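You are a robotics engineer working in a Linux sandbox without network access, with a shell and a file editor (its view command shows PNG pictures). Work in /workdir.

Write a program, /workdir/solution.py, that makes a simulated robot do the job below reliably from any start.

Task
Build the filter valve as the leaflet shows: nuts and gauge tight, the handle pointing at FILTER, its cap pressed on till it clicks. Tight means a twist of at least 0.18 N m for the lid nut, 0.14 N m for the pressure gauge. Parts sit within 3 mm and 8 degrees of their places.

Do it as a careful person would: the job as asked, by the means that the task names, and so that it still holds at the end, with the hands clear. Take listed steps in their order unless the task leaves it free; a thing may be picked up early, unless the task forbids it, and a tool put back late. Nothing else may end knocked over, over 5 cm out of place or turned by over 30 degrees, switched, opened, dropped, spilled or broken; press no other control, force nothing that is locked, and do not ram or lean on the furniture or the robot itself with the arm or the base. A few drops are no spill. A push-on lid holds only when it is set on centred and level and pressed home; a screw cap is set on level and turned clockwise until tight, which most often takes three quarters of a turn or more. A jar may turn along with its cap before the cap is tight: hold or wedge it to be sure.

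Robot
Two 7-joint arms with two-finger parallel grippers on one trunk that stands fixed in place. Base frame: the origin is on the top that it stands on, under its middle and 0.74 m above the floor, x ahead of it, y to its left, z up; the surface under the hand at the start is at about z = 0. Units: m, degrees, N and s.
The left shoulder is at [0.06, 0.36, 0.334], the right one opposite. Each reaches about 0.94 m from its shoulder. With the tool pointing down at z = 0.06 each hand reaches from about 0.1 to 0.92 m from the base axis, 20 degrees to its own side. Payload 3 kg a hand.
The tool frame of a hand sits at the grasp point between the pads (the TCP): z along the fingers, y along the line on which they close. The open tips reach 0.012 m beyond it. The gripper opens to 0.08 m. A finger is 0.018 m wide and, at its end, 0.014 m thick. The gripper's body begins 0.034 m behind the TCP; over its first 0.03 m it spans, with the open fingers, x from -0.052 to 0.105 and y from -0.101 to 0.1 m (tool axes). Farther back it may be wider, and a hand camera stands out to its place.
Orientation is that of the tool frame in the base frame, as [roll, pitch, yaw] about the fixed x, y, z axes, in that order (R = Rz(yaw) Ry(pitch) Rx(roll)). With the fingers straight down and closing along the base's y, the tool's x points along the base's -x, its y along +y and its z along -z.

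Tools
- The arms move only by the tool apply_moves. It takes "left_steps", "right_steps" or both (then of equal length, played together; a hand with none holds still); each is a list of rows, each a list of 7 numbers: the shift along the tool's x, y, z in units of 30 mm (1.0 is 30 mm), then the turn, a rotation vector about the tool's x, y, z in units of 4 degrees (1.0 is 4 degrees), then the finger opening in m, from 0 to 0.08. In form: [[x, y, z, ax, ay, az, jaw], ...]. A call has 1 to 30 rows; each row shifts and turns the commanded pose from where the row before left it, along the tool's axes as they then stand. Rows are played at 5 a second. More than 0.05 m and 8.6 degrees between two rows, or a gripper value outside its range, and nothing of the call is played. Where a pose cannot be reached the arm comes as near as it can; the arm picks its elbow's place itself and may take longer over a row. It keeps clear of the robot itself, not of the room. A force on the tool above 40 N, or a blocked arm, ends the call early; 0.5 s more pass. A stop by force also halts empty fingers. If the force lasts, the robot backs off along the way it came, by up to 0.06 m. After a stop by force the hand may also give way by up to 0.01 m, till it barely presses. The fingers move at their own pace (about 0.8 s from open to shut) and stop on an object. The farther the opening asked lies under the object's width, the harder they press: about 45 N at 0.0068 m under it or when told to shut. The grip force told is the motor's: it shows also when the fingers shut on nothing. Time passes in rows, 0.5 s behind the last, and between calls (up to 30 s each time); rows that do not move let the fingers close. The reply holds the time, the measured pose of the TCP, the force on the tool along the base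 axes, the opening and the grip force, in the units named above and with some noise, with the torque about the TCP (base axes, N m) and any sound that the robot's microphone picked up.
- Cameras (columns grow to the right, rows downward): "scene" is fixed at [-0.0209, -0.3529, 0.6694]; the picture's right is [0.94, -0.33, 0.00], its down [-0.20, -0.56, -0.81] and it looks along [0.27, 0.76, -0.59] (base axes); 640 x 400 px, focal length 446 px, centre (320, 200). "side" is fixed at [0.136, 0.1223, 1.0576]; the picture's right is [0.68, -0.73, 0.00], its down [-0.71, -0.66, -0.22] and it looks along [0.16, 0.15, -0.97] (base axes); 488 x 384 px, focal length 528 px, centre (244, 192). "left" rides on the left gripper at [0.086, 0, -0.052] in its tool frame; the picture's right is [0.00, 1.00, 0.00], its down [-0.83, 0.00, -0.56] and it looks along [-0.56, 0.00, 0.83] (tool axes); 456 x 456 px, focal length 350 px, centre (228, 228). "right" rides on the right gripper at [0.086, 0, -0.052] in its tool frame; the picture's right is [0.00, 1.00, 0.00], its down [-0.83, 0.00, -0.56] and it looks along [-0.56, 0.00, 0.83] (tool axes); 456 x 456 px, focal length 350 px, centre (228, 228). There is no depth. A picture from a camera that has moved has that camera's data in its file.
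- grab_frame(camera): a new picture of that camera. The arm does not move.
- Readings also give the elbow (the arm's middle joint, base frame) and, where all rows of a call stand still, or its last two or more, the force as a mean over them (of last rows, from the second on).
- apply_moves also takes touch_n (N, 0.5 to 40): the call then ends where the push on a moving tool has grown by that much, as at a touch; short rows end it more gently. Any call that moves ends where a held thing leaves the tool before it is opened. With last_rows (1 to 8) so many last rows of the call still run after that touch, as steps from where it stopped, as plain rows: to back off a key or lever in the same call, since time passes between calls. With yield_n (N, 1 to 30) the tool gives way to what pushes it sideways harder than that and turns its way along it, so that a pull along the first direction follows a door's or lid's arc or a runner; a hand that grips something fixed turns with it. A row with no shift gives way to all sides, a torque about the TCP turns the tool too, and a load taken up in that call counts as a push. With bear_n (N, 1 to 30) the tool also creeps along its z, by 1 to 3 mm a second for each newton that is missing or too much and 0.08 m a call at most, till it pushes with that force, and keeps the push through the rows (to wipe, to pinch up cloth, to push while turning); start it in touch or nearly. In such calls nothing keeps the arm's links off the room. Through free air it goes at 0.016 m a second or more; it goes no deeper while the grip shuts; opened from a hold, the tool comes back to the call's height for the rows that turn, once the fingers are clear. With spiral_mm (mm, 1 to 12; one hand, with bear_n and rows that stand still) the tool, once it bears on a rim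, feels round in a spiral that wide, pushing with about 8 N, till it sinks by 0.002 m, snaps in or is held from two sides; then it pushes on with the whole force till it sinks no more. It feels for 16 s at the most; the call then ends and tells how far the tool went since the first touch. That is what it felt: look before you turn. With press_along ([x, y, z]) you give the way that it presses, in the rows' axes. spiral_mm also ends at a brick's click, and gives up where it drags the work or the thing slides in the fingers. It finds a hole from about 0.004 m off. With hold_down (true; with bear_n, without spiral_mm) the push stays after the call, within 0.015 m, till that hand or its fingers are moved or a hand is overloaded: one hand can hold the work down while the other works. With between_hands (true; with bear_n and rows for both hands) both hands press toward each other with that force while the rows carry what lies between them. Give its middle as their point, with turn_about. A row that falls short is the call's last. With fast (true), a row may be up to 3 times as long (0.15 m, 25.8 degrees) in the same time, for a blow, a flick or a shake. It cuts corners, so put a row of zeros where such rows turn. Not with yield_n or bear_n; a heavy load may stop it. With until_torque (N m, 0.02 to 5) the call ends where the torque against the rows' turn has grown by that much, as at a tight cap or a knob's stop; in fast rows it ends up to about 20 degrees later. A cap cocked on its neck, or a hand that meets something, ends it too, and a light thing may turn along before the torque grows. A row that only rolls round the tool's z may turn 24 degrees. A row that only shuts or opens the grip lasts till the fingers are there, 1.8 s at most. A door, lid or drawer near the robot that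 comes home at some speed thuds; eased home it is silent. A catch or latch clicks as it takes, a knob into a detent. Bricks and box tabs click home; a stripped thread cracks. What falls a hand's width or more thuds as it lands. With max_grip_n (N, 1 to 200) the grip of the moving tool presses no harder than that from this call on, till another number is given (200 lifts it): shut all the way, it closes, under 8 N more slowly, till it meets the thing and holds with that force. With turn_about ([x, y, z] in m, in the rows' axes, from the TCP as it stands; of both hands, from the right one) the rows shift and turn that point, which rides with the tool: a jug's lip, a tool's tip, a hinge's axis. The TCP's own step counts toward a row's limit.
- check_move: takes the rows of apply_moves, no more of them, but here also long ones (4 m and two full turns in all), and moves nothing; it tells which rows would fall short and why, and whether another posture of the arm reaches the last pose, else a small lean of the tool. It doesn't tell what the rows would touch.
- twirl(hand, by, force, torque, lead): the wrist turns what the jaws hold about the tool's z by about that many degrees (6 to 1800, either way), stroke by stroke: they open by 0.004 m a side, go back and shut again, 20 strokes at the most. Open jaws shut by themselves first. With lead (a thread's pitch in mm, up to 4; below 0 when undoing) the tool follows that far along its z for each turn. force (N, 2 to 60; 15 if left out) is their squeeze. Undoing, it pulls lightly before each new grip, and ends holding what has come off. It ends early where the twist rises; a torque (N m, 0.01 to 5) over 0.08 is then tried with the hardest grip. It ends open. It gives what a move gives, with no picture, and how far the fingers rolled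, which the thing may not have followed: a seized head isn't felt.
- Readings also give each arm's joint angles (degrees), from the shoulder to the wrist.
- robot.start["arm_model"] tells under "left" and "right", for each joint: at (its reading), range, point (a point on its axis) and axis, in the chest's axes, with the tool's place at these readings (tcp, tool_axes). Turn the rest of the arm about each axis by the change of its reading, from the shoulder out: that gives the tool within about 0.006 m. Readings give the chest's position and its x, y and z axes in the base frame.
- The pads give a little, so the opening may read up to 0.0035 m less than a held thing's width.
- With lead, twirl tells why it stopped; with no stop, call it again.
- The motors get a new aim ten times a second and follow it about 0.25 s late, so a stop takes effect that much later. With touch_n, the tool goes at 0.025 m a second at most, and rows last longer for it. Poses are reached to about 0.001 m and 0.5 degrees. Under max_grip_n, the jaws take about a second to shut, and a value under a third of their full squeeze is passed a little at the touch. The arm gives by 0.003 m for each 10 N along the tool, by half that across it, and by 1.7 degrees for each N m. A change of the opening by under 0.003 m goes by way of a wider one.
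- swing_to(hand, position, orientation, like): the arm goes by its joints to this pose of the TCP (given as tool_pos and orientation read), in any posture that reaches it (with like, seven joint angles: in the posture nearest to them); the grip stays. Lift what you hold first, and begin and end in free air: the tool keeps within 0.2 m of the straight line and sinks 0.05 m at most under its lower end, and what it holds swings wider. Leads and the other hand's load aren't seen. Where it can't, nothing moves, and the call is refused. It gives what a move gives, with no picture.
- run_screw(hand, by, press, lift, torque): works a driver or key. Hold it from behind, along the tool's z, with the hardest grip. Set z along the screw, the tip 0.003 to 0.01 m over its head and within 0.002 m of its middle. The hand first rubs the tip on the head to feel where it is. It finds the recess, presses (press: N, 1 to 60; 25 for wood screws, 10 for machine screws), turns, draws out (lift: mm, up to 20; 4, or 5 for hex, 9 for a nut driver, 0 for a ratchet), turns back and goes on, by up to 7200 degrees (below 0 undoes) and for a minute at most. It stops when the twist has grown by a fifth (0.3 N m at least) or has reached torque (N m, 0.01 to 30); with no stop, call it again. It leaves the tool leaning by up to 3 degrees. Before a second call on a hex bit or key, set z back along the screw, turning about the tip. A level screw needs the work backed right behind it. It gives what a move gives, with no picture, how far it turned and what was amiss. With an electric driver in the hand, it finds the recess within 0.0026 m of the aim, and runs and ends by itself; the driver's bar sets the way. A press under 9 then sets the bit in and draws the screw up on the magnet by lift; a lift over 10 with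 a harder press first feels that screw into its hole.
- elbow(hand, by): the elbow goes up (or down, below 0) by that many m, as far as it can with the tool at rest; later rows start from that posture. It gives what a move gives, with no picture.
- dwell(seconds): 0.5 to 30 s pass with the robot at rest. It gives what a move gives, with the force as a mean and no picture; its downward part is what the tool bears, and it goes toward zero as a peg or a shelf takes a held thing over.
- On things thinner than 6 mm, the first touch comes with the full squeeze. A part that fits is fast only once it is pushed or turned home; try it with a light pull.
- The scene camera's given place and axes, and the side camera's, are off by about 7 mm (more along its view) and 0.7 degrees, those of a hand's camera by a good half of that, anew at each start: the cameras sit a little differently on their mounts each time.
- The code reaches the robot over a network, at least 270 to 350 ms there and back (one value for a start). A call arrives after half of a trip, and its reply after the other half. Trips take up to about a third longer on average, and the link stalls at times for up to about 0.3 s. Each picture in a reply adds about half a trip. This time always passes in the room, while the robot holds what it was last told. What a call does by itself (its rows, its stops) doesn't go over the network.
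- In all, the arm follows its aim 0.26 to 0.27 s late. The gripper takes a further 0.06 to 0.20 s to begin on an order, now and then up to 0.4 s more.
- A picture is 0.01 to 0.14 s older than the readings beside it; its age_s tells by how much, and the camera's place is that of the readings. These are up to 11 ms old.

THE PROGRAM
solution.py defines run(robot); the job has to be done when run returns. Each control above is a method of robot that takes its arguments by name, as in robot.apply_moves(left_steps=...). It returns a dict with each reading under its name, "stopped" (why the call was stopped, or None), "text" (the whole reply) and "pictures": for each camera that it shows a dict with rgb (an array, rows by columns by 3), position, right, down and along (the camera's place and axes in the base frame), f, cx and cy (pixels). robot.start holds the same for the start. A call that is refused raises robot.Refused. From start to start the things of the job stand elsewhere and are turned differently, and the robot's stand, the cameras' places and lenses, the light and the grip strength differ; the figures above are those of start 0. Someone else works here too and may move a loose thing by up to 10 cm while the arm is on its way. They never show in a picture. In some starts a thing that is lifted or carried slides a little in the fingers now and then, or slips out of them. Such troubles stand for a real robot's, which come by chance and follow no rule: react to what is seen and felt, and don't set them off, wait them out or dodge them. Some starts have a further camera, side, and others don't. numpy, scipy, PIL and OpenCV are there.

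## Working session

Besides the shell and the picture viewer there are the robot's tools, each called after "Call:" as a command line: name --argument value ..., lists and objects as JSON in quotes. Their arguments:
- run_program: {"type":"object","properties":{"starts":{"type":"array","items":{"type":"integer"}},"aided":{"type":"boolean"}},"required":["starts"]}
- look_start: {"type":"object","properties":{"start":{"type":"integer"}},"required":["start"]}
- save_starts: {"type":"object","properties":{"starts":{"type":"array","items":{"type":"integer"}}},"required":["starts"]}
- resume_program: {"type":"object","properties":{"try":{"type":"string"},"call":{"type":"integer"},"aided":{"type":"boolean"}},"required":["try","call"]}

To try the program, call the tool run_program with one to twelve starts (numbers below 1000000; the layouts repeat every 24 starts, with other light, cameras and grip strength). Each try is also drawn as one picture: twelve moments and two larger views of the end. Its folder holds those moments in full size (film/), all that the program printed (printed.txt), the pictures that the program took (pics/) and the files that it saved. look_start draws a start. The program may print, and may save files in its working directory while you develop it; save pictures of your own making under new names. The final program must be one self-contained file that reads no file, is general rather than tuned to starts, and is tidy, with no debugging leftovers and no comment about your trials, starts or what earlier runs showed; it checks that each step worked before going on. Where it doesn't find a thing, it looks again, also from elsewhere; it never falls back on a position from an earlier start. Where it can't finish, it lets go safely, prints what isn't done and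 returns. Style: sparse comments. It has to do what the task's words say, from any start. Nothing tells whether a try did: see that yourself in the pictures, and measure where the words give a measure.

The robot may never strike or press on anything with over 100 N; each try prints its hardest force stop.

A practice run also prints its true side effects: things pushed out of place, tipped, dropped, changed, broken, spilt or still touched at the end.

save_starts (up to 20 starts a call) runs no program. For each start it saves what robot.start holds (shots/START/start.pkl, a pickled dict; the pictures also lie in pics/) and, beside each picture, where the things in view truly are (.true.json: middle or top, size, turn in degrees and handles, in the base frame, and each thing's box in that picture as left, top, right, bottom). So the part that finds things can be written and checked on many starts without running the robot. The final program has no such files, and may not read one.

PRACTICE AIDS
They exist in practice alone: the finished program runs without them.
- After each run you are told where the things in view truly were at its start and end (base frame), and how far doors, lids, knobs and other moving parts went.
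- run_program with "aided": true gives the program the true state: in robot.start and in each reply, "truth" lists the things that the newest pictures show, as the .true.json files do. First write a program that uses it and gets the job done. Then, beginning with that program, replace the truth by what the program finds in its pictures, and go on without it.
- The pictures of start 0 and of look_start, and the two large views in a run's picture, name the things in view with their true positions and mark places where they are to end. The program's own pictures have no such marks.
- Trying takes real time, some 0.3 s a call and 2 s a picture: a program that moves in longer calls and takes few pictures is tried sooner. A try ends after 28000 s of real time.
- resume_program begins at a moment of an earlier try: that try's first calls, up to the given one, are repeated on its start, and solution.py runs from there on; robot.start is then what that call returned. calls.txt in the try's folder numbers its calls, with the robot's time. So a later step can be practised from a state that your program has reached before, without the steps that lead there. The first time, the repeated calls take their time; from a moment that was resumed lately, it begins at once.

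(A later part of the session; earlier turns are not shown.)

```bash
cd /workdir; cat src/60_job.py; cat dev/devjob.py
```

```text
# ---------------------------------------------------------------- the job

AXIS, STEM_TOP, STUD_TOP = (0, 0), 149.5, 82
# name: kind, heights at which it has to enter, height where the hand leaves it, height where it ends (mm)
STACK = {"gasket": ("gasket", [66], 44, 44), "rotor": ("rotor", [66], 49, 49),
         "lower seat": ("seat", [STEM_TOP - 5], 108, 73), "spring": ("spring", [STEM_TOP - 5], 108, 81),
         "upper seat": ("seat", [STEM_TOP - 5], 108, 100), "lid": ("lid", [104, 76], 60, 60),
         "collar": ("collar", [STEM_TOP - 5], 116, 116), "handle": ("handle", [STEM_TOP - 5], 124, 124)}
# name: kind, place, top of its stud, height where it ends (mm), torque to tighten it to (N m)
THREADS = {**{f"nut {k + 1}": ("nut", stud, STUD_TOP, 74, 0.3) for k, stud in enumerate(STUDS)},
           "gauge": ("gauge", POST, 68.5, 61.5, 0.25)}
# Where the right hand can hold the body: place and width (mm), and what is tightened meanwhile.
HOLDS = {"post": ((*POST, 50), 21.6, ("nut 3", "nut 4")), "port": ((0, 85, 31), 49, ("nut 1", "nut 2", "gauge"))}
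PITCH, SWEEP, TRIES = 1.25, 90, 6


class Job(Handler):
    def __init__(self, robot):
        super().__init__(robot)
        self.steadied = None

    def reach(self, places, arm=None):
        return np.linalg.norm((places - (arm or self.arm).kin.shoulder)[..., :2], axis=-1)

    def park_helper(self):
        helper = self.helper
        if self.steadied:
            helper.grip(min(helper.gap + PLAY, 0.08))
            self.steadied = None
            helper.draw_back(0.06)
        if abs(helper.q - PARKED).max() > 25 and not helper.travel(PARKED):
            raise OutOfReach("the right arm cannot be parked")

    def begin(self):
        for arm in (self.arm, self.helper):
            p = arm.aim[0]
            arm.move([min(p[0], 0.5), p[1], max(p[2], 0.36)], step=0.04, ease=False, jaw=0.08)
        self.park_helper()
        self.survey()

    # ------------------------------------------------------------ moving and holding the body

    def body_grips(self):
        """Ways to grip the body, as tool poses in its frame, and their width: by the rim, or by the lid's tower."""
        if "lid" in self.fitted:
            return [(np.array([0, 0, 0.119]), R) for R in tool_axes(ALL_YAWS[::2])], 0.049
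        return [(0.0575 * unit(side) + [0, 0, 0.066], tool_axes(side + way)) for side in (0, 90, 180, 270)
                for way in (90, -90)], 0.005

    def body_ways(self, places, yaws, lifts):
        """Clear ways for the body to the roomiest and nearest of the given poses, as lists of its poses."""
        body, foot = self.body, self.body.shape.footprint
        outline = places[:, None] + foot @ turn(2, yaws).transpose(0, 2, 1)
        room = self.room.clearance(outline + [0, 0, 0.004], [body]).min(1)
        above = self.room.clearance(places[:, None] + 0.18 * unit(ALL_YAWS[::3]) + [0, 0, 0.122], self.room.parts).min(1)
        cost = (3 * np.clip(1 - room / 0.05, 0, 1) ** 2 + np.clip(1 - above / 0.03, 0, 2) ** 2
                + 2 * np.linalg.norm(places - body.p, axis=1) + abs(wrap(yaws - body.yaw)) / 400)
        ways, base = [], self.arm.kin.shoulder * [1, 1, 0]
        for k in [k for k in np.argsort(cost) if room[k] > 0.012 and above[k] > 0.004][:60]:
            short = wrap(yaws[k] - body.yaw)
            for spin in [short] + [short - 360 * np.sign(short)] * int(abs(short) > 120):
                share = np.linspace(0, 1, int(max(np.linalg.norm(places[k] - body.p) / 0.015, abs(spin) / 7)) + 2)
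                swept = wrap(heading(places[k] - base) - heading(body.p - base))
                radii = self.reach(body.p) + share * (self.reach(places[k]) - self.reach(body.p))
                middles = base + radii[:, None] * unit(heading(body.p - base) + share * swept)
                axes = turn(2, body.yaw + share * spin)
                for lift in lifts:
                    gaps = self.room.clearance(middles[:, None] + foot @ axes.transpose(0, 2, 1) + [0, 0, lift], [body])
                    if gaps.min() > min(0.007, gaps[0].min() - 0.001):
                        ways.append((list(zip(middles + [0, 0, lift], axes)), cost[k] + 10 * lift))
                        break
            if len(ways) >= 5:
                break
        return ways

    def move_body(self, places, yaws):
        """Carry the body to one of the given poses; while its lid is loose it is only slid."""
        arm, body = self.arm, self.body
        self.park_helper()
        loose_lid = "lid" in self.fitted and sum(kind == "nut" for kind, _ in self.fitted.values()) < 3
        grips, width = self.body_grips()
        options, ways = [], {}
        for way, cost in self.body_ways(places, yaws, (0.0,) if loose_lid else (0.008, 0.024, 0.04)):
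            for at, axes in grips:
                onward = [way[int(k)] for k in np.linspace(0, len(way) - 1, 6).round()]
                poses = (descent(body.p + body.R @ at, body.R @ axes, 0.05) + [(p + R @ at, R @ axes) for p, R in onward])
                options.append((poses, cost))
                ways[id(poses)] = way, at, axes
        if not options:
            raise OutOfReach("no free place for the valve")
        way, at, axes = ways[id(arm.approach(options, width + PLAY, skip=[body]))]
        arm.grip(0.08)
        self.measure_body(arm.shot())
        p, R = body.p + body.R @ at, body.R @ axes
        arm.move(p + [0, 0, 0.03], R, jaw=width + PLAY + 0.004)
        if arm.line(p, step=0.005, touch_n=5):
            raise Trouble("the fingers met something")
        arm.grip(0.0)
        note("gripped the body", arm.gap * 1000, "goal", way[-1][0], heading(way[-1][1][:, 0]))
        if not -0.004 < arm.gap - width < 0.003:
            raise Trouble("the fingers did not close on the body as they should")
        self.carry(body, -axes.T @ at, axes.T)
        arm.move(p + [0, 0, way[0][0][2]], step=0.006)
        note("lifted", arm.read("ft_force"), arm.read("moment"))
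        if arm.play([(p + R @ at, R @ axes, 0.0) for p, R in way + way[-1:]]):
            raise Trouble("the valve was stopped on its way")
        self.put_down()
        arm.grip(0.08)
        self.measure_body(arm.shot(), 0.012)

    def free_places(self, nearest, farthest=0.6):
        places = self.room.grid[::2, ::2].reshape(-1, 3)
        return places[(self.reach(places) > nearest) & (self.reach(places) < farthest) & (places[:, 0] > 0.22)]

    def make_room(self):
        """Shift the body if it stands too near the arm, or too near something tall for the hand to turn the nuts."""
        body = self.body
        cramped = "lid" in self.fitted and not all(self.arm.plans(self.turning_options(name), 0.036)
                                                   for name in THREADS if name != "gauge")
        if cramped or self.reach(body.p) < 0.29:
            places = self.free_places(max(0.37, min(self.reach(body.p) + 0.02, 0.4)) if cramped else 0.33)
            places = places[np.linalg.norm(places - body.p, axis=1) < 0.2]
            turns = (0, -20, 20, -40, 40)
            self.move_body(np.repeat(places, len(turns), 0), body.yaw + np.tile(turns, len(places)))

    def steady(self, name):
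        """Have the right hand hold the body, after setting it where both arms reach it."""
        if self.steadied == name:
            return
        self.park_helper()
        helper, body, (at, width, _) = self.helper, self.body, HOLDS[name]

        def suits(places, yaws, slack):
            toward = helper.kin.shoulder - places
            askew = wrap(yaws + heading(at) - np.degrees(np.arctan2(toward[..., 1], toward[..., 0])))
            return ((abs(askew) < 16 + 400 * slack) & (self.reach(places) > 0.395 - slack)
                    & (abs(self.reach(places, helper) - 0.58) < 0.13 + slack))

        if not suits(body.p, body.yaw, 0.02):
            places = self.free_places(0.36)
            places, yaws = np.repeat(places, 24, 0), np.tile(np.arange(0, 360, 15), len(places))
            self.move_body(*(a[suits(places, yaws, 0.0)] for a in (places, yaws)))
        options = [(descent(body.at(*at), tool_axes(body.yaw + heading(at), lean), 0.06), abs(lean - 28) / 10)
                   for lean in (10, 16, 20, 24, 28, 32, 36)]
        p, R = helper.approach(options, (width + 16) / 1000)[1]
        helper.grip((width + 16) / 1000)
        self.steadied = name
        helper.move(p - 0.03 * R[:, 2])
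        if helper.line(p, step=0.005, touch_n=5):
            raise Trouble("the right hand met something")
        helper.grip(0.0, 25)
        note("steadied", helper.gap * 1000, helper.read("ft_force"), helper.q)
        if not -0.004 < helper.gap - width / 1000 < 0.003:
            raise BodyMoved("the right hand did not close on the body as it should")

    # ------------------------------------------------------------ the steps

    def stack(self, name):
        """Fit a part on the valve's axis."""
        kind, gates, left_at, ends_at = STACK[name]
        if not self.held:
            self.take(kind)
        R = self.bring(AXIS, 1000 * self.body.shape.height, left_at)
        self.insert(AXIS, R, gates, left_at, 4 if left_at == ends_at else 0)
        shot = self.stand_off(max(1000 * self.body.shape.height, ends_at + 1000 * SHAPES[kind].height) + 25)
        self.record(name, kind, (*AXIS, ends_at))
        self.measure_body(shot)
        self.seen_height(shot, kind, (*AXIS, ends_at))

    def turning_options(self, name):
        kind, spot, _, seat, _ = THREADS[name]
        p = self.body.at(*spot, seat + GRASPS[kind][1])
        return [(stroke_poses(p, R, 0.03, SWEEP), 0.0) for R in tool_axes(ALL_YAWS)]

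    def stroke(self, p, R, torque, force=25):
        """One clockwise stroke with the part gripped; tells whether it met the torque."""
        stopped = self.arm.play([(p, R @ turn(2, angle), 0.0) for angle in range(15, SWEEP + 1, 15)],
                                until_torque=torque, max_grip_n=force)
        note("  stroke", rotvec(R.T @ self.arm.pose[1])[2], self.arm.read("ft_force"), self.arm.read("moment"), self.arm.gap * 1000, str(stopped))
        return bool(stopped)

    def regrip(self, p, R, width, force=25):
        """Open, turn back to the start of a stroke and close again."""
        angle, opening = rotvec(R.T @ self.arm.aim[1])[2], width / 1000 + 0.008
        back = [(p, R @ turn(2, a), opening) for a in np.linspace(angle, 0, int(abs(angle) / 23) + 2)]
        if self.arm.play(back + [(p, R, opening), (p, R, 0.0)], max_grip_n=force):
            raise Trouble("the fingers met something")

    def start_thread(self, name):
        """Set a nut or the gauge on its stud and screw it most of the way down."""
        kind, spot, top, seat, _ = THREADS[name]
        if not self.held:
            self.take(kind)
        R = self.bring(spot, top, seat, SWEEP)
        self.insert(spot, R, [top], top - 3.2)
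        rest = self.foot_height()
        p = self.tool_for(self.body.at(*spot, rest), R)
        self.arm.move(p, R)
        strokes = int((rest - seat - 0.9) / PITCH * 360 / SWEEP)
        for count in range(strokes):
            if count:
                p = p - [0, 0, PITCH * SWEEP / 360e3]
                self.regrip(p, R, GRASPS[kind][0])
            if self.stroke(p, R, 0.09):
                break
        shot = self.stand_off(STEM_TOP - 15)
        self.measure_body(shot, 0.008)
        height, quality = self.seen_height(shot, kind, (*spot, seat + 1))
        self.record(name, kind, (*spot, seat + 1))

    def tighten(self, name):
        kind, spot, _, seat, torque = THREADS[name]
        arm, (width, height, _, _) = self.arm, GRASPS[kind]
        self.steady(next(hold for hold in HOLDS if name in HOLDS[hold][2]))
        R = arm.approach(self.turning_options(name), width / 1000 + PLAY, skip=[])[0][1]
        arm.grip(0.08)
        self.measure_body(arm.shot())
        p = self.body.at(*spot, seat + height + 0.5)
        arm.move(p + [0, 0, 0.025], jaw=width / 1000 + PLAY)
        if arm.line(p - (arm.pose[0] - arm.aim[0]) * [1, 1, 0], step=0.005, touch_n=5):
            raise Trouble("the fingers met something")
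        p = arm.aim[0]
        arm.grip(0.0, 25)
        for _ in range(24):
            if self.stroke(p, R, 0.1):
                break
            self.regrip(p, R, width)
        else:
            raise Trouble(f"the {kind} does not come tight")
        self.final_turn(p, R, name)
        self.record(name, kind, (*spot, seat))
        shot = self.stand_off(STEM_TOP - 15)
        self.measure_body(shot)
        self.seen_height(shot, kind, (*spot, seat))

    def final_turn(self, p, R, name):
        kind, spot, _, seat, torque = THREADS[name]
        arm = self.arm
        self.regrip(p, R, GRASPS[kind][0], 200)
        for angle in range(4, 61, 4):
            arm.play([(p, R @ turn(2, angle), 0.0)] * 4)
            note("  tighten", angle, rotvec(R.T @ arm.pose[1])[2], arm.read("ft_force"), arm.read("moment"), arm.gap * 1000, arm.read("gripper_force"))
            if abs(arm.read("moment")[2]) > 0.42:
                break

    def press_cap(self):
        if not self.held:
            self.take("cap")
        arm = self.arm
        R = self.bring(AXIS, STEM_TOP, 142)
        self.lower(AXIS, R, [STEM_TOP], 139, 4)
        p = arm.aim[0]
        for k in range(1, 14):
            stopped = arm.play([(p - [0, 0, k / 1000], R, 0.0)] * 3, max_grip_n=200)
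            note("  press", k, self.foot_height(), arm.read("ft_force"), str(stopped))
            if arm.read("ft_force")[2] > 30:
                break
        shot = self.stand_off(190)
        self.seen_height(shot, "cap", (*AXIS, 142))

    # ------------------------------------------------------------ running the steps

    def back_out(self):
        """After a mishap: draw the hand clear, and notice whether the part is still in it."""
        arm, part = self.arm, self.held
        arm.aim = arm.pose
        arm.play([(*arm.aim, arm.jaw)] * 3)
        lost = part and arm.gap < (0.003 if part is self.body else GRASPS[part.kind][0] / 1000 - 0.005)
        if part is self.body and not lost:
            return self.put_down()
        if lost:
            self.held, arm.load = None, np.zeros((0, 3))
        if not self.held:
            arm.grip(min(arm.gap + PLAY, 0.08))
        p, R = arm.aim
        near = self.body and np.linalg.norm((p - self.body.p)[:2]) < 0.13
        clear = (self.body.shape.height if near else 0.05) + 0.02 + (self.hold[0][2] if self.held else 0.012)
        if p[2] < clear:
            arm.line(p - min(clear - p[2], 0.12) * R[:, 2], step=0.005)
        if not self.held:
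            arm.grip(0.08)
        if lost and part is self.body:
            part.p, part.R = (p + R @ self.hold[0]) * [1, 1, 0], turn(2, heading((R @ self.hold[1])[:, 0]))
            self.room.parts.append(part)
            self.find_body()
        elif lost:
            self.find(part.kind, p, part.p)

    def recover(self, trouble, attempt):
        self.back_out()
        self.park_helper()
        if isinstance(trouble, BodyMoved):
            self.find_body()
        elif self.held and attempt % 2:
            self.set_aside()

    def attempt(self, step, *names):
        trouble = None
        for attempt in range(TRIES):
            try:
                if trouble:
                    self.recover(trouble, attempt - 1)
                return step(*names)
            except Missing:
                raise
            except Trouble as new:
                note("TROUBLE", step.__name__, *names, str(new))
                trouble = new
        raise trouble

    def steps(self):
        nuts = [name for name in THREADS if name != "gauge"]
        return ([("finding the parts", self.begin), ("placing the body", self.make_room)]
                + [(name, self.stack, name) for name in list(STACK)[:6]] + [("placing the body", self.make_room)]
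                + [(name, self.start_thread, name) for name in nuts]
                + [(f"tightening {name}", self.tighten, name) for name in nuts[::-1]]
                + [("gauge", self.start_thread, "gauge"), ("tightening the gauge", self.tighten, "gauge"),
                   ("letting go of the body", self.park_helper)]
                + [(name, self.stack, name) for name in ("collar", "handle")] + [("cap", self.press_cap)])


def note(*things):
    pass
import sys, time, pickle, numpy as np
import sol
from sol import *
LOG=open('log.txt','w',buffering=1); T0=time.time(); SHOTS=[]; CTX={}
def fmt(v):
    if isinstance(v,np.ndarray): return '['+' '.join(fmt(float(x)) for x in v.ravel())+']'
    if isinstance(v,(float,np.floating)): return '%.4f'%v if abs(v)<1 and CTX.get('fine') else '%.3g'%v if abs(v)<1 else '%.1f'%v
    if isinstance(v,str): return v[:110]
    return str(v)
def note(*a):
    r=CTX.get('robot'); print('#%d/%d'%(r.n,len(SHOTS)-1) if r else '',*map(fmt,a),file=LOG)
sol.note=note
class Spy:
    def __init__(s,robot): s.r=robot; s.n=0; s.truth=robot.start.get('truth'); s.start=robot.start; s.Refused=robot.Refused; CTX['robot']=s; s.calls=open('spy.txt','w',buffering=1); s.gap=.08
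    def __getattr__(s,name):
        def f(**k):
            t=time.time()
            try: r=getattr(s.r,name)(**k)
            except s.r.Refused as e: print('REFUSED',name,e,k if name=='swing_to' else '',file=s.calls); note('refused',name,str(e)); raise
            s.n+=1
            if r.get('truth'): s.truth=r['truth']
            s.gap=r.get('left_finger_gap',s.gap)
            if name=='grab_frame':
                p=dict(r['pictures'][k['camera']]); p.update(tag=str(s.n)+' '+sys._getframe(2).f_code.co_name,held=getattr(CTX['job'].held,'kind',None),truth=r.get('truth'),gap=s.gap,mount=CTX['job'].arm.mount.copy() if 'job' in CTX else None); SHOTS.append(p)
            extra={a:b for a,b in r.items() if not a.startswith(('right_','chest','left joints')) and a not in('text','truth','pictures','left_elbow','taken')}
            print(s.n,name,'%.1fs'%(time.time()-t),{a:(len(b) if a.endswith('steps') else b) for a,b in k.items() if a not in('position','orientation','like')},extra,file=s.calls)
            for a,b in extra.items():
                if not a.startswith(('left_','clock','stopped','every row','right joints')): note('   >>',a,b)
            return r
        return f
def save(): pickle.dump(SHOTS,open('shots.pkl','wb')); note('real time',time.time()-T0)
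KIND={'filter valve body':'body','spider gasket':'gasket','valve rotor':'rotor','spring seat':'seat','valve spring':'spring','valve lid':'lid','thrust collar':'collar','valve handle':'handle','lid nut':'nut','stem cap':'cap','pressure gauge':'gauge'}
OFF={'body':9.5,'lid':-3.5,'handle':-27.75}
def true_parts(truth):
    out=[]
    for t in truth:
        if t['name'] in KIND:
            k=KIND[t['name']]; p=Part(k,t['centre'],t['yaw']); p.p=p.at(0,OFF.get(k,0)); p.t=t; out.append(p)
    return out
def show_truth(*kinds):
    job=CTX['job']; T=true_parts(CTX['robot'].truth); b=[p for p in T if p.kind=='body']
    b=b[0] if b else job.body
    note('TRUE body',b.p[:2]*1000,b.yaw,'|',*[f"{p.kind} {fmt((b.R.T@(p.p-b.p)*1000)[:2].round())} z{p.t['foot_top_z'][0]*1000:.0f}-{p.t['foot_top_z'][1]*1000:.0f} y{wrap(p.yaw-b.yaw):.0f} t{p.t['tilt']};" for p in T if p.kind in kinds and np.linalg.norm(p.p-b.p)<.12])
import os,glob
def checkpoint(name,J):
    r=CTX['robot']; J.arm.robot=J.helper.robot=None
    pickle.dump((J,r.n,r.truth,0),open(f'ck_{name}.pkl','wb')); J.arm.robot=J.helper.robot=r; None
def restore(run,name,robot):
    J,n,truth,sol_=pickle.load(open(f'/workdir/runs/{run}/ck_{name}.pkl','rb'))
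    r=Spy(robot); r.n=n; r.truth=robot.start.get('truth') or truth; J.arm.robot=J.helper.robot=r; CTX['job']=J; return J,r
def truth_line():
    """true places of what is on the body"""
    show_truth(*[k for k in COUNTS if k!='body'])
def run_steps(J,r,first=0,last=99):
    import traceback
    try:
        for k,(label,step,*names) in enumerate(J.steps()):
            if k<first or k>last: continue
            note('=====',k,label,J.arm.state['clock'])
            J.attempt(step,*names)
            if r.truth and k: truth_line()
            checkpoint(str(k),J)
        note('DONE',J.arm.state['clock'])
    except Trouble as e: note('GAVE UP',str(e))
    except Exception: print(traceback.format_exc(),file=LOG)
    finally: save()
def start(robot):
    r=Spy(robot); J=Job(r); CTX['job']=J; return J,r
```

Call:
run_program --starts '[14,5,2,8]' --aided true

```text
start 14: the program ran to its end; ended at 430 s after 232 calls; force stops 0; side effects: none; picture: runs/022_start14/film.png
truly, at the start (base frame, m): filter valve body middle [0.371, 0.62, 0.041], turned -90.0 degrees; spider gasket middle [0.282, 0.43, 0.009], turned -174.0 degrees; valve rotor middle [0.255, 0.183, 0.05], turned 174.0 degrees; spring seat middle [0.522, 0.638, 0.004], turned 91.0 degrees; spring seat middle [0.26, 0.785, 0.004], turned 72.0 degrees; valve spring middle [0.335, 0.288, 0.01], turned -97.0 degrees; valve lid middle [0.459, 0.255, 0.028], turned -90.0 degrees; thrust collar middle [0.21, 0.532, 0.004], turned 80.0 degrees; valve handle middle [0.519, 0.475, 0.009], turned 168.0 degrees; lid nut middle [0.372, 0.44, 0.008], turned -92.0 degrees; lid nut middle [0.498, 0.367, 0.008], turned -63.0 degrees; lid nut middle [0.373, 0.491, 0.008], turned -103.0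 degrees; lid nut middle [0.423, 0.435, 0.008], turned -94.0 degrees; stem cap middle [0.172, 0.708, 0.006], turned -95.0 degrees; pressure gauge middle [0.382, 0.821, 0.015], turned 6.0 degrees; carton of backwash hose middle [0.655, 0.0, 0.04], turned -92.0 degrees
truly, at the end (base frame, m): filter valve body middle [0.374, 0.623, 0.041], turned -97.0 degrees; spider gasket middle [0.383, 0.622, 0.053], turned -25.0 degrees; valve rotor middle [0.384, 0.622, 0.099], turned 85.0 degrees; spring seat middle [0.522, 0.638, 0.004], turned 91.0 degrees; spring seat middle [0.384, 0.622, 0.077], turned 48.0 degrees; valve spring middle [0.384, 0.623, 0.091], turned 178.0 degrees; valve lid middle [0.459, 0.255, 0.028], turned -90.0 degrees; thrust collar middle [0.21, 0.532, 0.004], turned 80.0 degrees; valve handle middle [0.519, 0.475, 0.009], turned 168.0 degrees; lid nut middle [0.372, 0.44, 0.008], turned -92.0 degrees; lid nut middle [0.498, 0.367, 0.008], turned -63.0 degrees; lid nut middle [0.373, 0.491, 0.008], turned -103.0 degrees; lid nut middle [0.423, 0.435, 0.008], turned -94.0 degrees; stem cap middle [0.172, 0.708, 0.006], turned -95.0 degrees; pressure gauge middle [0.382, 0.821, 0.015], turned 6.0 degrees; filter valve leaflet middle [0.664, 0.45, 0.133], turned -90.0 degrees

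start 5: the program ran to its end; ended at 587 s after 447 calls; force stops 0; side effects: none; picture: runs/022_start5/film.png
truly, at the start (base frame, m): filter valve body middle [0.367, 0.596, 0.041], turned -89.0 degrees; spider gasket middle [0.282, 0.383, 0.009], turned -91.0 degrees; valve rotor middle [0.243, 0.145, 0.05], turned 169.0 degrees; spring seat middle [0.115, 0.697, 0.004], turned -6.0 degrees; spring seat middle [0.148, 0.587, 0.004], turned 87.0 degrees; valve spring middle [0.187, 0.359, 0.01], turned -69.0 degrees; valve lid middle [0.453, 0.216, 0.028], turned -90.0 degrees; thrust collar middle [0.203, 0.28, 0.004], turned -63.0 degrees; valve handle middle [0.491, 0.41, 0.009], turned -170.0 degrees; lid nut middle [0.416, 0.467, 0.008], turned -94.0 degrees; lid nut middle [0.329, 0.297, 0.008], turned 16.0 degrees; lid nut middle [0.376, 0.416, 0.008], turned -126.0 degrees; lid nut middle [0.404, 0.36, 0.008], turned -111.0 degrees; stem cap middle [0.229, 0.584, 0.006], turned -90.0 degrees; pressure gauge middle [0.525, 0.656, 0.015], turned 7.0 degrees; carton of backwash hose middle [0.655, -0.05, 0.04], turned -92.0 degrees
truly, at the end (base frame, m): filter valve body middle [0.373, 0.599, 0.041], turned -100.0 degrees; spider gasket middle [0.382, 0.597, 0.053], turned 44.0 degrees; valve rotor middle [0.383, 0.597, 0.099], turned 93.0 degrees; spring seat middle [0.115, 0.697, 0.004], turned -6.0 degrees; spring seat middle [0.383, 0.597, 0.077], turned -173.0 degrees; valve spring middle [0.187, 0.359, 0.01], turned -69.0 degrees; valve lid middle [0.453, 0.216, 0.028], turned -90.0 degrees; thrust collar middle [0.203, 0.28, 0.004], turned -63.0 degrees; valve handle middle [0.491, 0.41, 0.009], turned -170.0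 degrees; lid nut middle [0.416, 0.467, 0.008], turned -94.0 degrees; lid nut middle [0.329, 0.297, 0.008], turned 16.0 degrees; lid nut middle [0.376, 0.416, 0.008], turned -126.0 degrees; lid nut middle [0.404, 0.36, 0.008], turned -111.0 degrees; stem cap middle [0.229, 0.584, 0.006], turned -90.0 degrees; pressure gauge middle [0.525, 0.656, 0.015], turned 7.0 degrees; filter valve leaflet middle [0.645, 0.386, 0.133], turned -87.0 degrees

start 2: the program ran to its end; ended at 496 s after 343 calls; force stops 0; side effects: none; picture: runs/022_start2/film.png
truly, at the start (base frame, m): filter valve body middle [0.356, 0.275, 0.041], turned -87.0 degrees; spider gasket middle [0.275, 0.095, 0.009], turned -70.0 degrees; valve rotor middle [0.246, -0.128, 0.05], turned -40.0 degrees; spring seat middle [0.523, 0.288, 0.004], turned -11.0 degrees; spring seat middle [0.313, 0.444, 0.004], turned -168.0 degrees; valve spring middle [0.063, 0.123, 0.01], turned -32.0 degrees; valve lid middle [0.431, -0.203, 0.028], turned -7.0 degrees; thrust collar middle [0.141, 0.134, 0.004], turned -83.0 degrees; valve handle middle [0.517, 0.152, 0.009], turned -172.0 degrees; lid nut middle [0.377, 0.129, 0.008], turned 109.0 degrees; lid nut middle [0.485, 0.032, 0.008], turned -89.0 degrees; lid nut middle [0.391, 0.074, 0.008], turned -77.0 degrees; lid nut middle [0.479, -0.034, 0.008], turned 83.0 degrees; stem cap middle [0.169, 0.307, 0.006], turned -151.0 degrees; pressure gauge middle [0.404, 0.495, 0.015], turned 173.0 degrees; carton of filter cartridges middle [0.655, 0.51, 0.06], turned -87.0 degrees
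truly, at the end (base frame, m): filter valve body middle [0.356, 0.276, 0.041], turned -87.0 degrees; spider gasket middle [0.366, 0.276, 0.053], turned 57.0 degrees; valve rotor middle [0.366, 0.277, 0.099], turned -87.0 degrees; spring seat middle [0.366, 0.277, 0.077], turned -105.0 degrees; spring seat middle [0.313, 0.444, 0.004], turned -168.0 degrees; valve spring middle [0.532, -0.081, 0.014], turned -126.0 degrees; valve lid middle [0.431, -0.204, 0.028], turned -8.0 degrees; thrust collar middle [0.141, 0.134, 0.004], turned -83.0 degrees; valve handle middle [0.517, 0.152, 0.009], turned -172.0 degrees; lid nut middle [0.377, 0.129, 0.008], turned 109.0 degrees; lid nut middle [0.485, 0.032, 0.008], turned -89.0 degrees; lid nut middle [0.391, 0.074, 0.008], turned -77.0 degrees; lid nut middle [0.479, -0.034, 0.008], turned 83.0 degrees; stem cap middle [0.169, 0.307, 0.006], turned -151.0 degrees; pressure gauge middle [0.404, 0.495, 0.015], turned 173.0 degrees; filter valve leaflet middle [0.666, 0.102, 0.133], turned -91.0 degrees

start 8: the program ran to its end; ended at 396 s after 178 calls; force stops 0; side effects: valve gasket is still touched; picture: runs/022_start8/film.png
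truly, at the start (base frame, m): filter valve body middle [0.366, 0.585, 0.041], turned -88.0 degrees; spider gasket middle [0.265, 0.414, 0.009], turned -84.0 degrees; valve rotor middle [0.171, 0.179, 0.05], turned -69.0 degrees; spring seat middle [0.361, 0.783, 0.004], turned 115.0 degrees; spring seat middle [0.192, 0.604, 0.004], turned -53.0 degrees; valve spring middle [0.433, 0.452, 0.01], turned -15.0 degrees; valve lid middle [0.367, 0.181, 0.028], turned 109.0 degrees; thrust collar middle [0.065, 0.475, 0.004], turned -89.0 degrees; valve handle middle [0.52, 0.464, 0.009], turned -176.0 degrees; lid nut middle [0.381, 0.443, 0.008], turned -76.0 degrees; lid nut middle [0.51, 0.338, 0.008], turned -74.0 degrees; lid nut middle [0.407, 0.391, 0.008], turned -175.0 degrees; lid nut middle [0.391, 0.348, 0.008], turned -79.0 degrees; stem cap middle [0.206, 0.527, 0.006], turned 96.0 degrees; pressure gauge middle [0.445, 0.777, 0.015], turned 92.0 degrees; carton of backwash hose middle [0.655, -0.05, 0.04], turned -92.0 degrees
truly, at the end (base frame, m): filter valve body middle [0.372, 0.586, 0.041], turned -77.0 degrees; spider gasket middle [0.375, 0.58, 0.112], turned 152.0 degrees; valve rotor middle [0.171, 0.179, 0.05], turned -69.0 degrees; spring seat middle [0.361, 0.783, 0.004], turned 115.0 degrees; spring seat middle [0.192, 0.604, 0.004], turned -53.0 degrees; valve spring middle [0.433, 0.452, 0.01], turned -15.0 degrees; valve lid middle [0.367, 0.181, 0.028], turned 109.0 degrees; thrust collar middle [0.065, 0.475, 0.004], turned -89.0 degrees; valve handle middle [0.52, 0.464, 0.009], turned -176.0 degrees; lid nut middle [0.381, 0.443, 0.008], turned -76.0 degrees; lid nut middle [0.51, 0.338, 0.008], turned -74.0 degrees; lid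 nut middle [0.407, 0.391, 0.008], turned -175.0 degrees; lid nut middle [0.391, 0.348, 0.008], turned -79.0 degrees; stem cap middle [0.206, 0.527, 0.006], turned 96.0 degrees; pressure gauge middle [0.445, 0.777, 0.015], turned 92.0 degrees; filter valve leaflet middle [0.66, 0.381, 0.133], turned -90.0 degrees
```

```bash
cd /workdir/runs; for s in 14 8; do echo "#### $s"; cut -c1-200 022_start$s/log.txt; done
```

```text
#### 14
#0/-1 ===== 0 finding the parts 0
#48/11 calibrated [0.351 1.5 2.8 0.0595 0.0735 0.233] [0.38 0.62 0] -90.0 0.764
#51/12 ===== 1 placing the body 93.7
#51/12 TRUE body [380.5 620.0] -90.0 |
#51/12 ===== 2 gasket 93.7
#57/13 located gasket [0.283 0.43 0] 42.2 0.879 moved [0.282 0.944] -0.236 tilt 0
#60/13 gripped 21.7 [24.4] [0.2 0.4 -0.5]
#62/14 hold gasket [-0.665 -1.41e-15 18.8] moved [0.747 -0.0713 1.82e-16] [0 -0 0.1] 0.567
#64/14 refused swing_to it found no way there; nothing moved
#72/15 hold gasket [0.0825 -0.0713 18.8] moved [-0.12 -0.0322 -2.35e-15] [0 -0 3.7] 0.55
#72/15 body [0.257 0.377] 0.0328 0.61
#73/15   down 78.0 77.7 [0.3 1.0] [-0.5 -0.7 0] False
#74/15   down 70.0 70.1 [-0.4 -0] [-0.4 1.2 -0.4] False
#75/15   down 63.0 63.0 [-0.5 -0.1] [-0.1 0.5 -0.7] False
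#76/15   down 46.5 47.4 [0 -0.9] [0.1 1.0 1.7] True
#77/15    >> the left tool went since the first touch [-0.0007, 0.0025, -0.0049]
#77/15 felt 42.4 clock: 156.6
left_tool_pos: [0.3798, 0.6218, 0.0612]
left_orientation: [-179.8, 0.0, 86.5]
left_ft_force: [-4. 2, 0.5, 8.3]
left_mean force: [-0.35, -0.53, 7.56]
left_moment: [-0.04, -0.29, -0.01]
left_finger_gap: 0.0211

#78/15 TROUBLE stack gasket the gasket met nothing where it should rest
#84/16 hold gasket [-0.0372 -0.103 18.8] moved [-2.3 0.0682 2.66e-15] [-0 -0 5.1] 0.282
#84/16 body [0.722 -0.319] -2.9 0.662
#85/16   down 78.0 77.4 [0.7 -0] [0.4 1.2 0] False
#86/16   down 70.0 69.7 [-0.4 -0.3] [-0.8 0.2 -0.6] False
#87/16   down 63.0 63.4 [-0.3 -0.8] [-0.9 -0.3 1.0] False
#88/16   down 46.5 62.9 [-0.3 -0.5] [-0.4 0.7 -0.8] True
#89/16    >> the left tool went since the first touch [0.0, -0.0002, -0.0188]
#89/16 felt 42.6 clock: 181.1
left_tool_pos: [0.3807, 0.6229, 0.0614]
left_orientation: [180.0, -0.1, 86.8]
left_ft_force: [-0. 2, -0.3, -0.5]
left_mean force: [-0.79, -0.94, 3.98]
left_moment: [-0.01, -0.02, 0.01]
left_finger_gap: 0.0211
#91/16   down 41.0 42.6 [-0.6 0.2] [-0.1 -0.2 -0.1] True
#95/17 body [0.764 2.1] -0.133 0.697
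#95/17 seen gasket at 43.8 for 44.0 0.377 0.688
#95/17 TRUE body [380.5 622.5] -93.0 | gasket [-1.0 0] z44-61 y72 t0;
#95/17 ===== 3 rotor 189.8
#104/18 located rotor [0.255 0.183 0] -61.3 0.752 moved [0.997 0.725] -54.8 tilt 0
#104/18 TROUBLE stack rotor the rotor had been turned
#111/19 located rotor [0.255 0.183 0] -4.5 0.676 moved [-0.0255 -0.26] 56.8 tilt 0
#111/19 TROUBLE stack rotor the rotor had been turned
#118/20 located rotor [0.255 0.183 0] 118.6 0.71 moved [0.0161 0.306] -57.0 tilt 0
#118/20 TROUBLE stack rotor the rotor had been turned
#125/21 located rotor [0.255 0.183 0] 175.5 0.651 moved [0.0481 -0.27] 56.9 tilt 0
#125/21 TROUBLE stack rotor the rotor had been turned
#132/22 located rotor [0.255 0.183 0] 175.5 0.676 moved [-0.145 0.212] -0.0175 tilt 0
#135/22 gripped 9.9 [21.9] [0.2 0 -0.6]
#137/23 hold rotor [0.814 -0.148 87.9] moved [-0.22 0.0169 0.000797] [-0 0 -0.1] 0.644
#139/23 refused swing_to it found no way there; nothing moved
#147/24 hold rotor [0.594 -0.131 87.9] moved [4.7 0.0711 -0.0162] [-0 0 -2.0] 0.323
#147/24 body [-0.416 -0.349] 0.183 0.784
#148/24   down 78.0 77.7 [0.2 0.1] [-0.4 0 -1.3] False
#149/24   down 70.0 70.0 [0.1 0] [0.5 0.7 -1.5] False
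#150/24   down 63.0 63.2 [0.1 -0.2] [-0.1 0.3 -0.4] False
#151/24   down 51.5 60.9 [0.6 -0.1] [0.3 0.2 -1.7] True
#152/24    >> the left tool went since the first touch [-0.0023, -0.0009, -0.004]
#152/24 felt 49.6 clock: 300.1
left_tool_pos: [0.3838, 0.6218, 0.1375]
left_orientation: [179.8, 0.1, 175.6]
left_ft_force: [3.6 , -2.5, 8.0]
left_mean force: [-0.42, 0.07, 6.37]
left_moment: [-0.1, -0.05, -0.05]
left_finger_gap: 0.0099
le
#154/24   down 46.0 49.6 [-0.7 0] [-0.5 -0.5 1.5] True
#158/25 body [5.0 -0.53] -4.2 0.686
#158/25 seen rotor at 48.9 for 49.0 0.328 0.575
#158/25 TRUE body [383.4 621.8] -97.0 | gasket [-0 -0] z44-61 y72 t0; rotor [-0 -0] z49-150 y-178 t0;
#158/25 ===== 4 lower seat 308.5
#164/26 located seat [0.26 0.785 0] 0 0.756 moved [1.1 1.2] 0 tilt 0
#167/26 gripped 33.9 [23.7] [-0.3 -0.4 0.1]
#169/27 hold seat [-0.408 -0.00785 13.7] moved [0.405 -0.145 -0.000254] [0 0 -0] 0.559
#176/28 hold seat [-0.408 -0.00785 13.7] moved [0.252 -0.151 -0.000264] [-0 0 -0] 0.727
#176/28 body [0.1 0.0318] -0.11 0.714
#177/28   down 156.5 156.5 [0.2 0.2] [-0.2 0 0.1] False
#178/28   down 148.5 148.9 [-0.4 -0.8] [0.1 0.1 0.9] False
#179/28   down 141.5 141.4 [-0 0.4] [0.2 0.2 -0.8] False
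#180/28   down 108.0 108.0 [0.4 0.1] [0.2 -0.3 -0.3] False
#184/29 body [-0.0551 0.205] 0.0138 0.765
#184/29 seen seat at 73.1 for 73.0 0 0.641
#184/29 TRUE body [383.4 621.8] -97.0 | gasket [-0 -0] z44-61 y72 t0; rotor [-0 1.0] z49-150 y-178 t0; seat [-0 1.0] z73-81 y145 t0;
#184/29 ===== 5 spring 351.1
#191/30 located spring [0.336 0.288 0] -60.0 0.457 moved [1.7 0.946] 119.8 tilt 0
#194/30 gripped 29.4 [23.9] [0.1 -0.6 -0.9]
#196/31 hold spring [-0.438 0.0349 15.3] moved [2.6 -0.014 0.00912] [-0 0 8.8] 0.407
#197/31 refused swing_to it found no way there; nothing moved
#205/32 hold spring [-0.438 0.0349 15.3] moved [0.318 -0.362 0.00237] [0 -0 -0.5] 0.563
#205/32 body [-0.0719 -0.223] 0.0145 0.832
#206/32   down 156.5 156.5 [-0.1 0.1] [0.5 0.3 0.3] False
#207/32   down 148.5 148.5 [-0.1 0.3] [-0.2 0.2 -0.6] False
#208/32   down 141.5 141.9 [0.1 0.3] [0.5 -0.5 -0.3] False
#209/32   down 108.0 107.9 [-0.1 0.1] [-0.6 -0.2 -1.2] False
#213/33 body [0.289 0.0121] -0.0215 0.8
#213/33 seen spring at 76.7 for 81.0 -90.0 0.703
#213/33 TRUE body [383.4 621.8] -97.0 | gasket [-0 -0] z44-61 y72 t0; rotor [-0 1.0] z49-150 y-178 t0; seat [-0 1.0] z73-81 y145 t0; spring [-1.0 0] z81-100 y-85 t0;
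#213/33 ===== 6 upper seat 406.0
#213/33 TROUBLE stack upper seat no way for the arm to get there
#217/33 TROUBLE stack upper seat no way for the arm to get there
#220/33 TROUBLE stack upper seat no way for the arm to get there
#223/33 TROUBLE stack upper seat no way for the arm to get there
#226/33 TROUBLE stack upper seat no way for the arm to get there
#229/33 TROUBLE stack upper seat no way for the arm to get there
#229/33 GAVE UP no way for the arm to get there
#229/33 real time 516.1
#### 8
#0/-1 ===== 0 finding the parts 0
#48/11 calibrated [-2.4 -1.3 -5.2 0.158 0.0403 0.0271] [0.375 0.585 0] -88.5 0.786
#51/12 ===== 1 placing the body 89.3
#51/12 TRUE body [375.5 585.3] -88.0 |
#51/12 ===== 2 gasket 89.3
#57/13 located gasket [0.265 0.413 0] 60.5 0.962 moved [0.137 0.378] 0.134 tilt 0
#60/13 gripped 21.5 [24.0] [-0.4 1.1 -0.5]
#62/14 hold gasket [0.664 1.41e-15 18.4] moved [-0.129 -0.101 0.000678] [-0 -0 -0.2] 0.69
#64/14 refused swing_to it found no way there; nothing moved
#72/15 hold gasket [0.535 -0.101 18.4] moved [-0.024 -0.0818 0.000126] [-0 -0 -0.1] 0.637
#72/15 body [-0.0153 0.17] 0.0543 0.636
#73/15   down 78.0 78.3 [-0.1 -0.6] [0 0.7 0.2] False
#74/15   down 70.0 70.1 [-0 0.3] [0.6 0.3 -0.9] False
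#75/15   down 63.0 62.6 [-0.1 -0.2] [0.1 0.3 1.2] False
#76/15   down 46.5 62.2 [-0.1 -0.1] [0.3 0.3 -0.4] True
#77/15    >> the left tool went since the first touch [0.0008, -0.0028, -0.0011]
#77/15 felt 42.9 clock: 152.8
left_tool_pos: [0.3763, 0.5822, 0.0613]
left_orientation: [179.9, 0.1, 134.0]
left_ft_force: [3.4 , -0.3, 8.5]
left_mean force: [0.09, -0.16, 7.17]
left_moment: [-0.01, 0.0, 0.14]
left_finger_gap: 0.0212
left
#78/15 TROUBLE stack gasket the gasket met nothing where it should rest
#84/16 hold gasket [0.51 -0.183 18.4] moved [-0.435 0.458 0.00228] [-0 -0 -8.1] 0.37
#84/16 body [-2.0 -1.4] 1.8 0.353
#85/16   down 78.0 78.1 [0.2 0.6] [0.4 -0.5 0] False
#86/16   down 70.0 70.5 [0.1 0.1] [-0.2 0.5 0.8] False
#87/16   down 63.0 63.5 [-0.1 -0.1] [0.9 -0.7 1.6] False
#88/16   down 46.5 46.3 [0.1 0.4] [0.8 0.2 -0.2] True
#89/16    >> the left tool went since the first touch [-0.0028, -0.0001, -0.0036]
#89/16 felt 42.9 clock: 190.6
left_tool_pos: [0.371, 0.581, 0.0613]
left_orientation: [-179.9, -0.1, 130.5]
left_ft_force: [-2. 5, -5.1, 8.9]
left_mean force: [-0.27, -0.38, 7.61]
left_moment: [0.08, -0.26, -0.05]
left_finger_gap: 0.0212

#90/16 TROUBLE stack gasket the gasket met nothing where it should rest
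#98/16 put down -1.2
#104/17 located gasket [0.208 0.742 0] -59.3 0.819 moved [-0.16 -0.432] 0.824 tilt 0
#107/17 gripped 21.2 [23.9] [-1.1 -0.2 -0.6]
#109/18 hold gasket [0.494 1.41e-15 18.7] moved [0.832 -0.158 -0.00145] [-0 -0 -0.1] 0.676
#116/19 hold gasket [1.3 -0.158 18.7] moved [-0.0455 0.111 7.94e-05] [0 -0 1.1] 0.604
#116/19 body [-0.326 0.758] 0.896 0.713
#117/19   down 78.0 78.1 [0.7 0.1] [-0.3 -0.5 -1.2] False
#118/19   down 70.0 70.3 [-1.2 0.8] [-0.1 0 0.2] False
#119/19   down 63.0 63.0 [0.5 -0.3] [-0.1 0.5 1.2] False
#120/19   down 46.5 49.8 [-0.1 -0.6] [0.1 0.7 0.3] True
#121/19    >> the left tool went since the first touch [-0.0004, 0.0029, -0.0013]
#121/19 felt 46.1 clock: 264.5
left_tool_pos: [0.3713, 0.5831, 0.0648]
left_orientation: [-180.0, 0.0, 123.6]
left_ft_force: [-5 .1, 0.8, 9.1]
left_mean force: [-0.35, -0.25, 7.58]
left_moment: [-0.01, -0.2, -0.02]
left_finger_gap: 0.0214

#123/19   down 41.0 46.1 [0.1 -0.4] [-1.1 -0.2 0.9] True
#124/19    >> the left tool went since the first touch [0.0035, 0.0021, -0.0036]
#124/19 felt 42.5 clock: 284.3
left_tool_pos: [0.3752, 0.5847, 0.0612]
left_orientation: [180.0, -0.1, 125.4]
left_ft_force: [-3 .5, 2.8, 10.3]
left_mean force: [-0.48, -0.21, 7.61]
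left_moment: [-0.02, 0.18, 0.03]
left_finger_gap: 0.0214

#125/19 TROUBLE stack gasket the gasket met nothing where it should rest
#131/20 hold gasket [1.3 -0.0468 18.7] moved [-0.948 -0.774 0.00165] [0 0 6.0] 0.323
#131/20 body [4.4 1.1] -0.472 0.352
#132/20   down 78.0 76.9 [-0.1 -0.1] [-0.3 0.6 -0.3] False
#133/20   down 70.0 70.1 [0.6 -0.5] [0.2 0.6 -1.0] False
#134/20   down 63.0 64.5 [-0.3 0.4] [0.3 0.4 0.7] True
#135/20    >> the left tool went since the first touch [0.0024, -0.0029, -0.0183]
#135/20 felt 46.1 clock: 311.9
left_tool_pos: [0.3817, 0.5844, 0.0648]
left_orientation: [-179.8, 0.0, 131.0]
left_ft_force: [0. 0, -0.2, -0.4]
left_mean force: [-0.98, -0.26, 6.05]
left_moment: [0.03, -0.07, 0.02]
left_finger_gap: 0.0214

#137/20   down 41.0 46.0 [0.1 0.1] [0.5 -0.6 0.8] True
#138/20    >> the left tool went since the first touch [0.0004, 0.0027, 0.0]
#138/20 felt 46.1 clock: 332.0
left_tool_pos: [0.382, 0.5872, 0.0648]
left_orientation: [-180.0, 0.0, 129.6]
left_ft_force: [-4. 6, -0.1, 8.4]
left_mean force: [-0.38, -0.33, 7.79]
left_moment: [-0.03, -0.01, 0.07]
left_finger_gap: 0.0214

#139/20 wiggled 4 46.1
#140/20 wiggled -4 46.2
#141/20 wiggled 9 44.7
#142/20 wiggled -9 42.3
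#143/20 TROUBLE stack gasket the gasket met nothing where it should rest
#151/20 put down -1.5
#157/21 located gasket [0.207 0.743 0] -39.4 0.893 moved [-0.676 0.347] 0.448 tilt 0
#160/21 gripped 21.0 [21.5] [0.8 -0.9 -0.3]
#162/22 hold gasket [-0.0747 0.0401 18.0] moved [0.519 -0.122 0.00133] [0 -0 -1.6] 0.68
#169/23 hold gasket [0.445 -0.082 18.0] moved [-0.00311 -0.0302 9.99e-05] [-0 0 0.3] 0.656
#169/23 body [0.739 3.5] 2.2 0.342
#169/23 TROUBLE stack gasket the body is not where it was
#173/24 looked for the body [0.374 0.58 0] 80.0 0.818
#177/25 hold gasket [0.441 -0.112 18.0] moved [-0.218 0.00277 -0.000391] [0 -0 -0.1] 0.655
#177/25 body [-1.3 -0.441] -1.2 0.224
#177/25 TROUBLE stack gasket the body is not where it was
#177/25 GAVE UP the body is not where it was
#177/25 real time 672.3
```

```bash
cd /workdir; cat shm.py; cat dev/crop.py; ls runs/022_start8
```

```text
import sys, cv2, numpy as np, pickle
# shm.py rundir out cols scale idx...
S=pickle.load(open(sys.argv[1]+'/shots.pkl','rb'))
out,cols,sc=sys.argv[2],int(sys.argv[3]),float(sys.argv[4])
idx=[int(a) for a in sys.argv[5:]] or range(len(S))
ims=[]
for k in idx:
    im=np.ascontiguousarray(S[k]['rgb'][:,:,::-1])
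    im=(255*(im/255.)**0.7).astype(np.uint8)
    im=cv2.resize(im,None,fx=sc,fy=sc,interpolation=cv2.INTER_CUBIC if sc>1 else cv2.INTER_AREA)
    cv2.putText(im,f"{k} {S[k]['tag']}",(4,14),0,.45,(0,255,255),1)
    ims.append(im)
H=max(i.shape[0] for i in ims);W=max(i.shape[1] for i in ims)
rows=(len(ims)+cols-1)//cols
M=np.zeros((H*rows,W*cols,3),np.uint8)
for k,i in enumerate(ims): M[k//cols*H:k//cols*H+i.shape[0],k%cols*W:k%cols*W+i.shape[1]]=i
cv2.imwrite(out,M)
import pickle,cv2,numpy as np
_c={}
def load(run):
    import glob
    if run not in _c: _c[run]=pickle.load(open(glob.glob(f'/workdir/runs/{run:03d}_*/shots.pkl')[0],'rb'))
    return _c[run]
def crop(im,x,y,r,size=440,g=1,flip=False):
    M=np.array([[2*r/size,0,x-r],[0,2*r/size,y-r]],float)
    o=cv2.warpAffine(im,M,(size,size),flags=cv2.INTER_CUBIC|cv2.WARP_INVERSE_MAP)
    o=(255*(o/255.)**g).astype(np.uint8)[:,:,::-1]
    return np.ascontiguousarray(o[::-1,::-1] if flip else o)
def sheet(ims,cols,path='/workdir/pics/a.png'):
    H=max(i.shape[0] for i in ims);W=max(i.shape[1] for i in ims);rows=(len(ims)+cols-1)//cols
    M=np.zeros((H*rows,W*cols,3),np.uint8)
    for k,i in enumerate(ims): M[k//cols*H:k//cols*H+i.shape[0],k%cols*W:k%cols*W+i.shape[1]]=i
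    cv2.imwrite(path,M)
calls.txt
ck_0.pkl
ck_1.pkl
film
film.png
log.txt
pics
printed.txt
shots.pkl
solution.py
spy.txt
```

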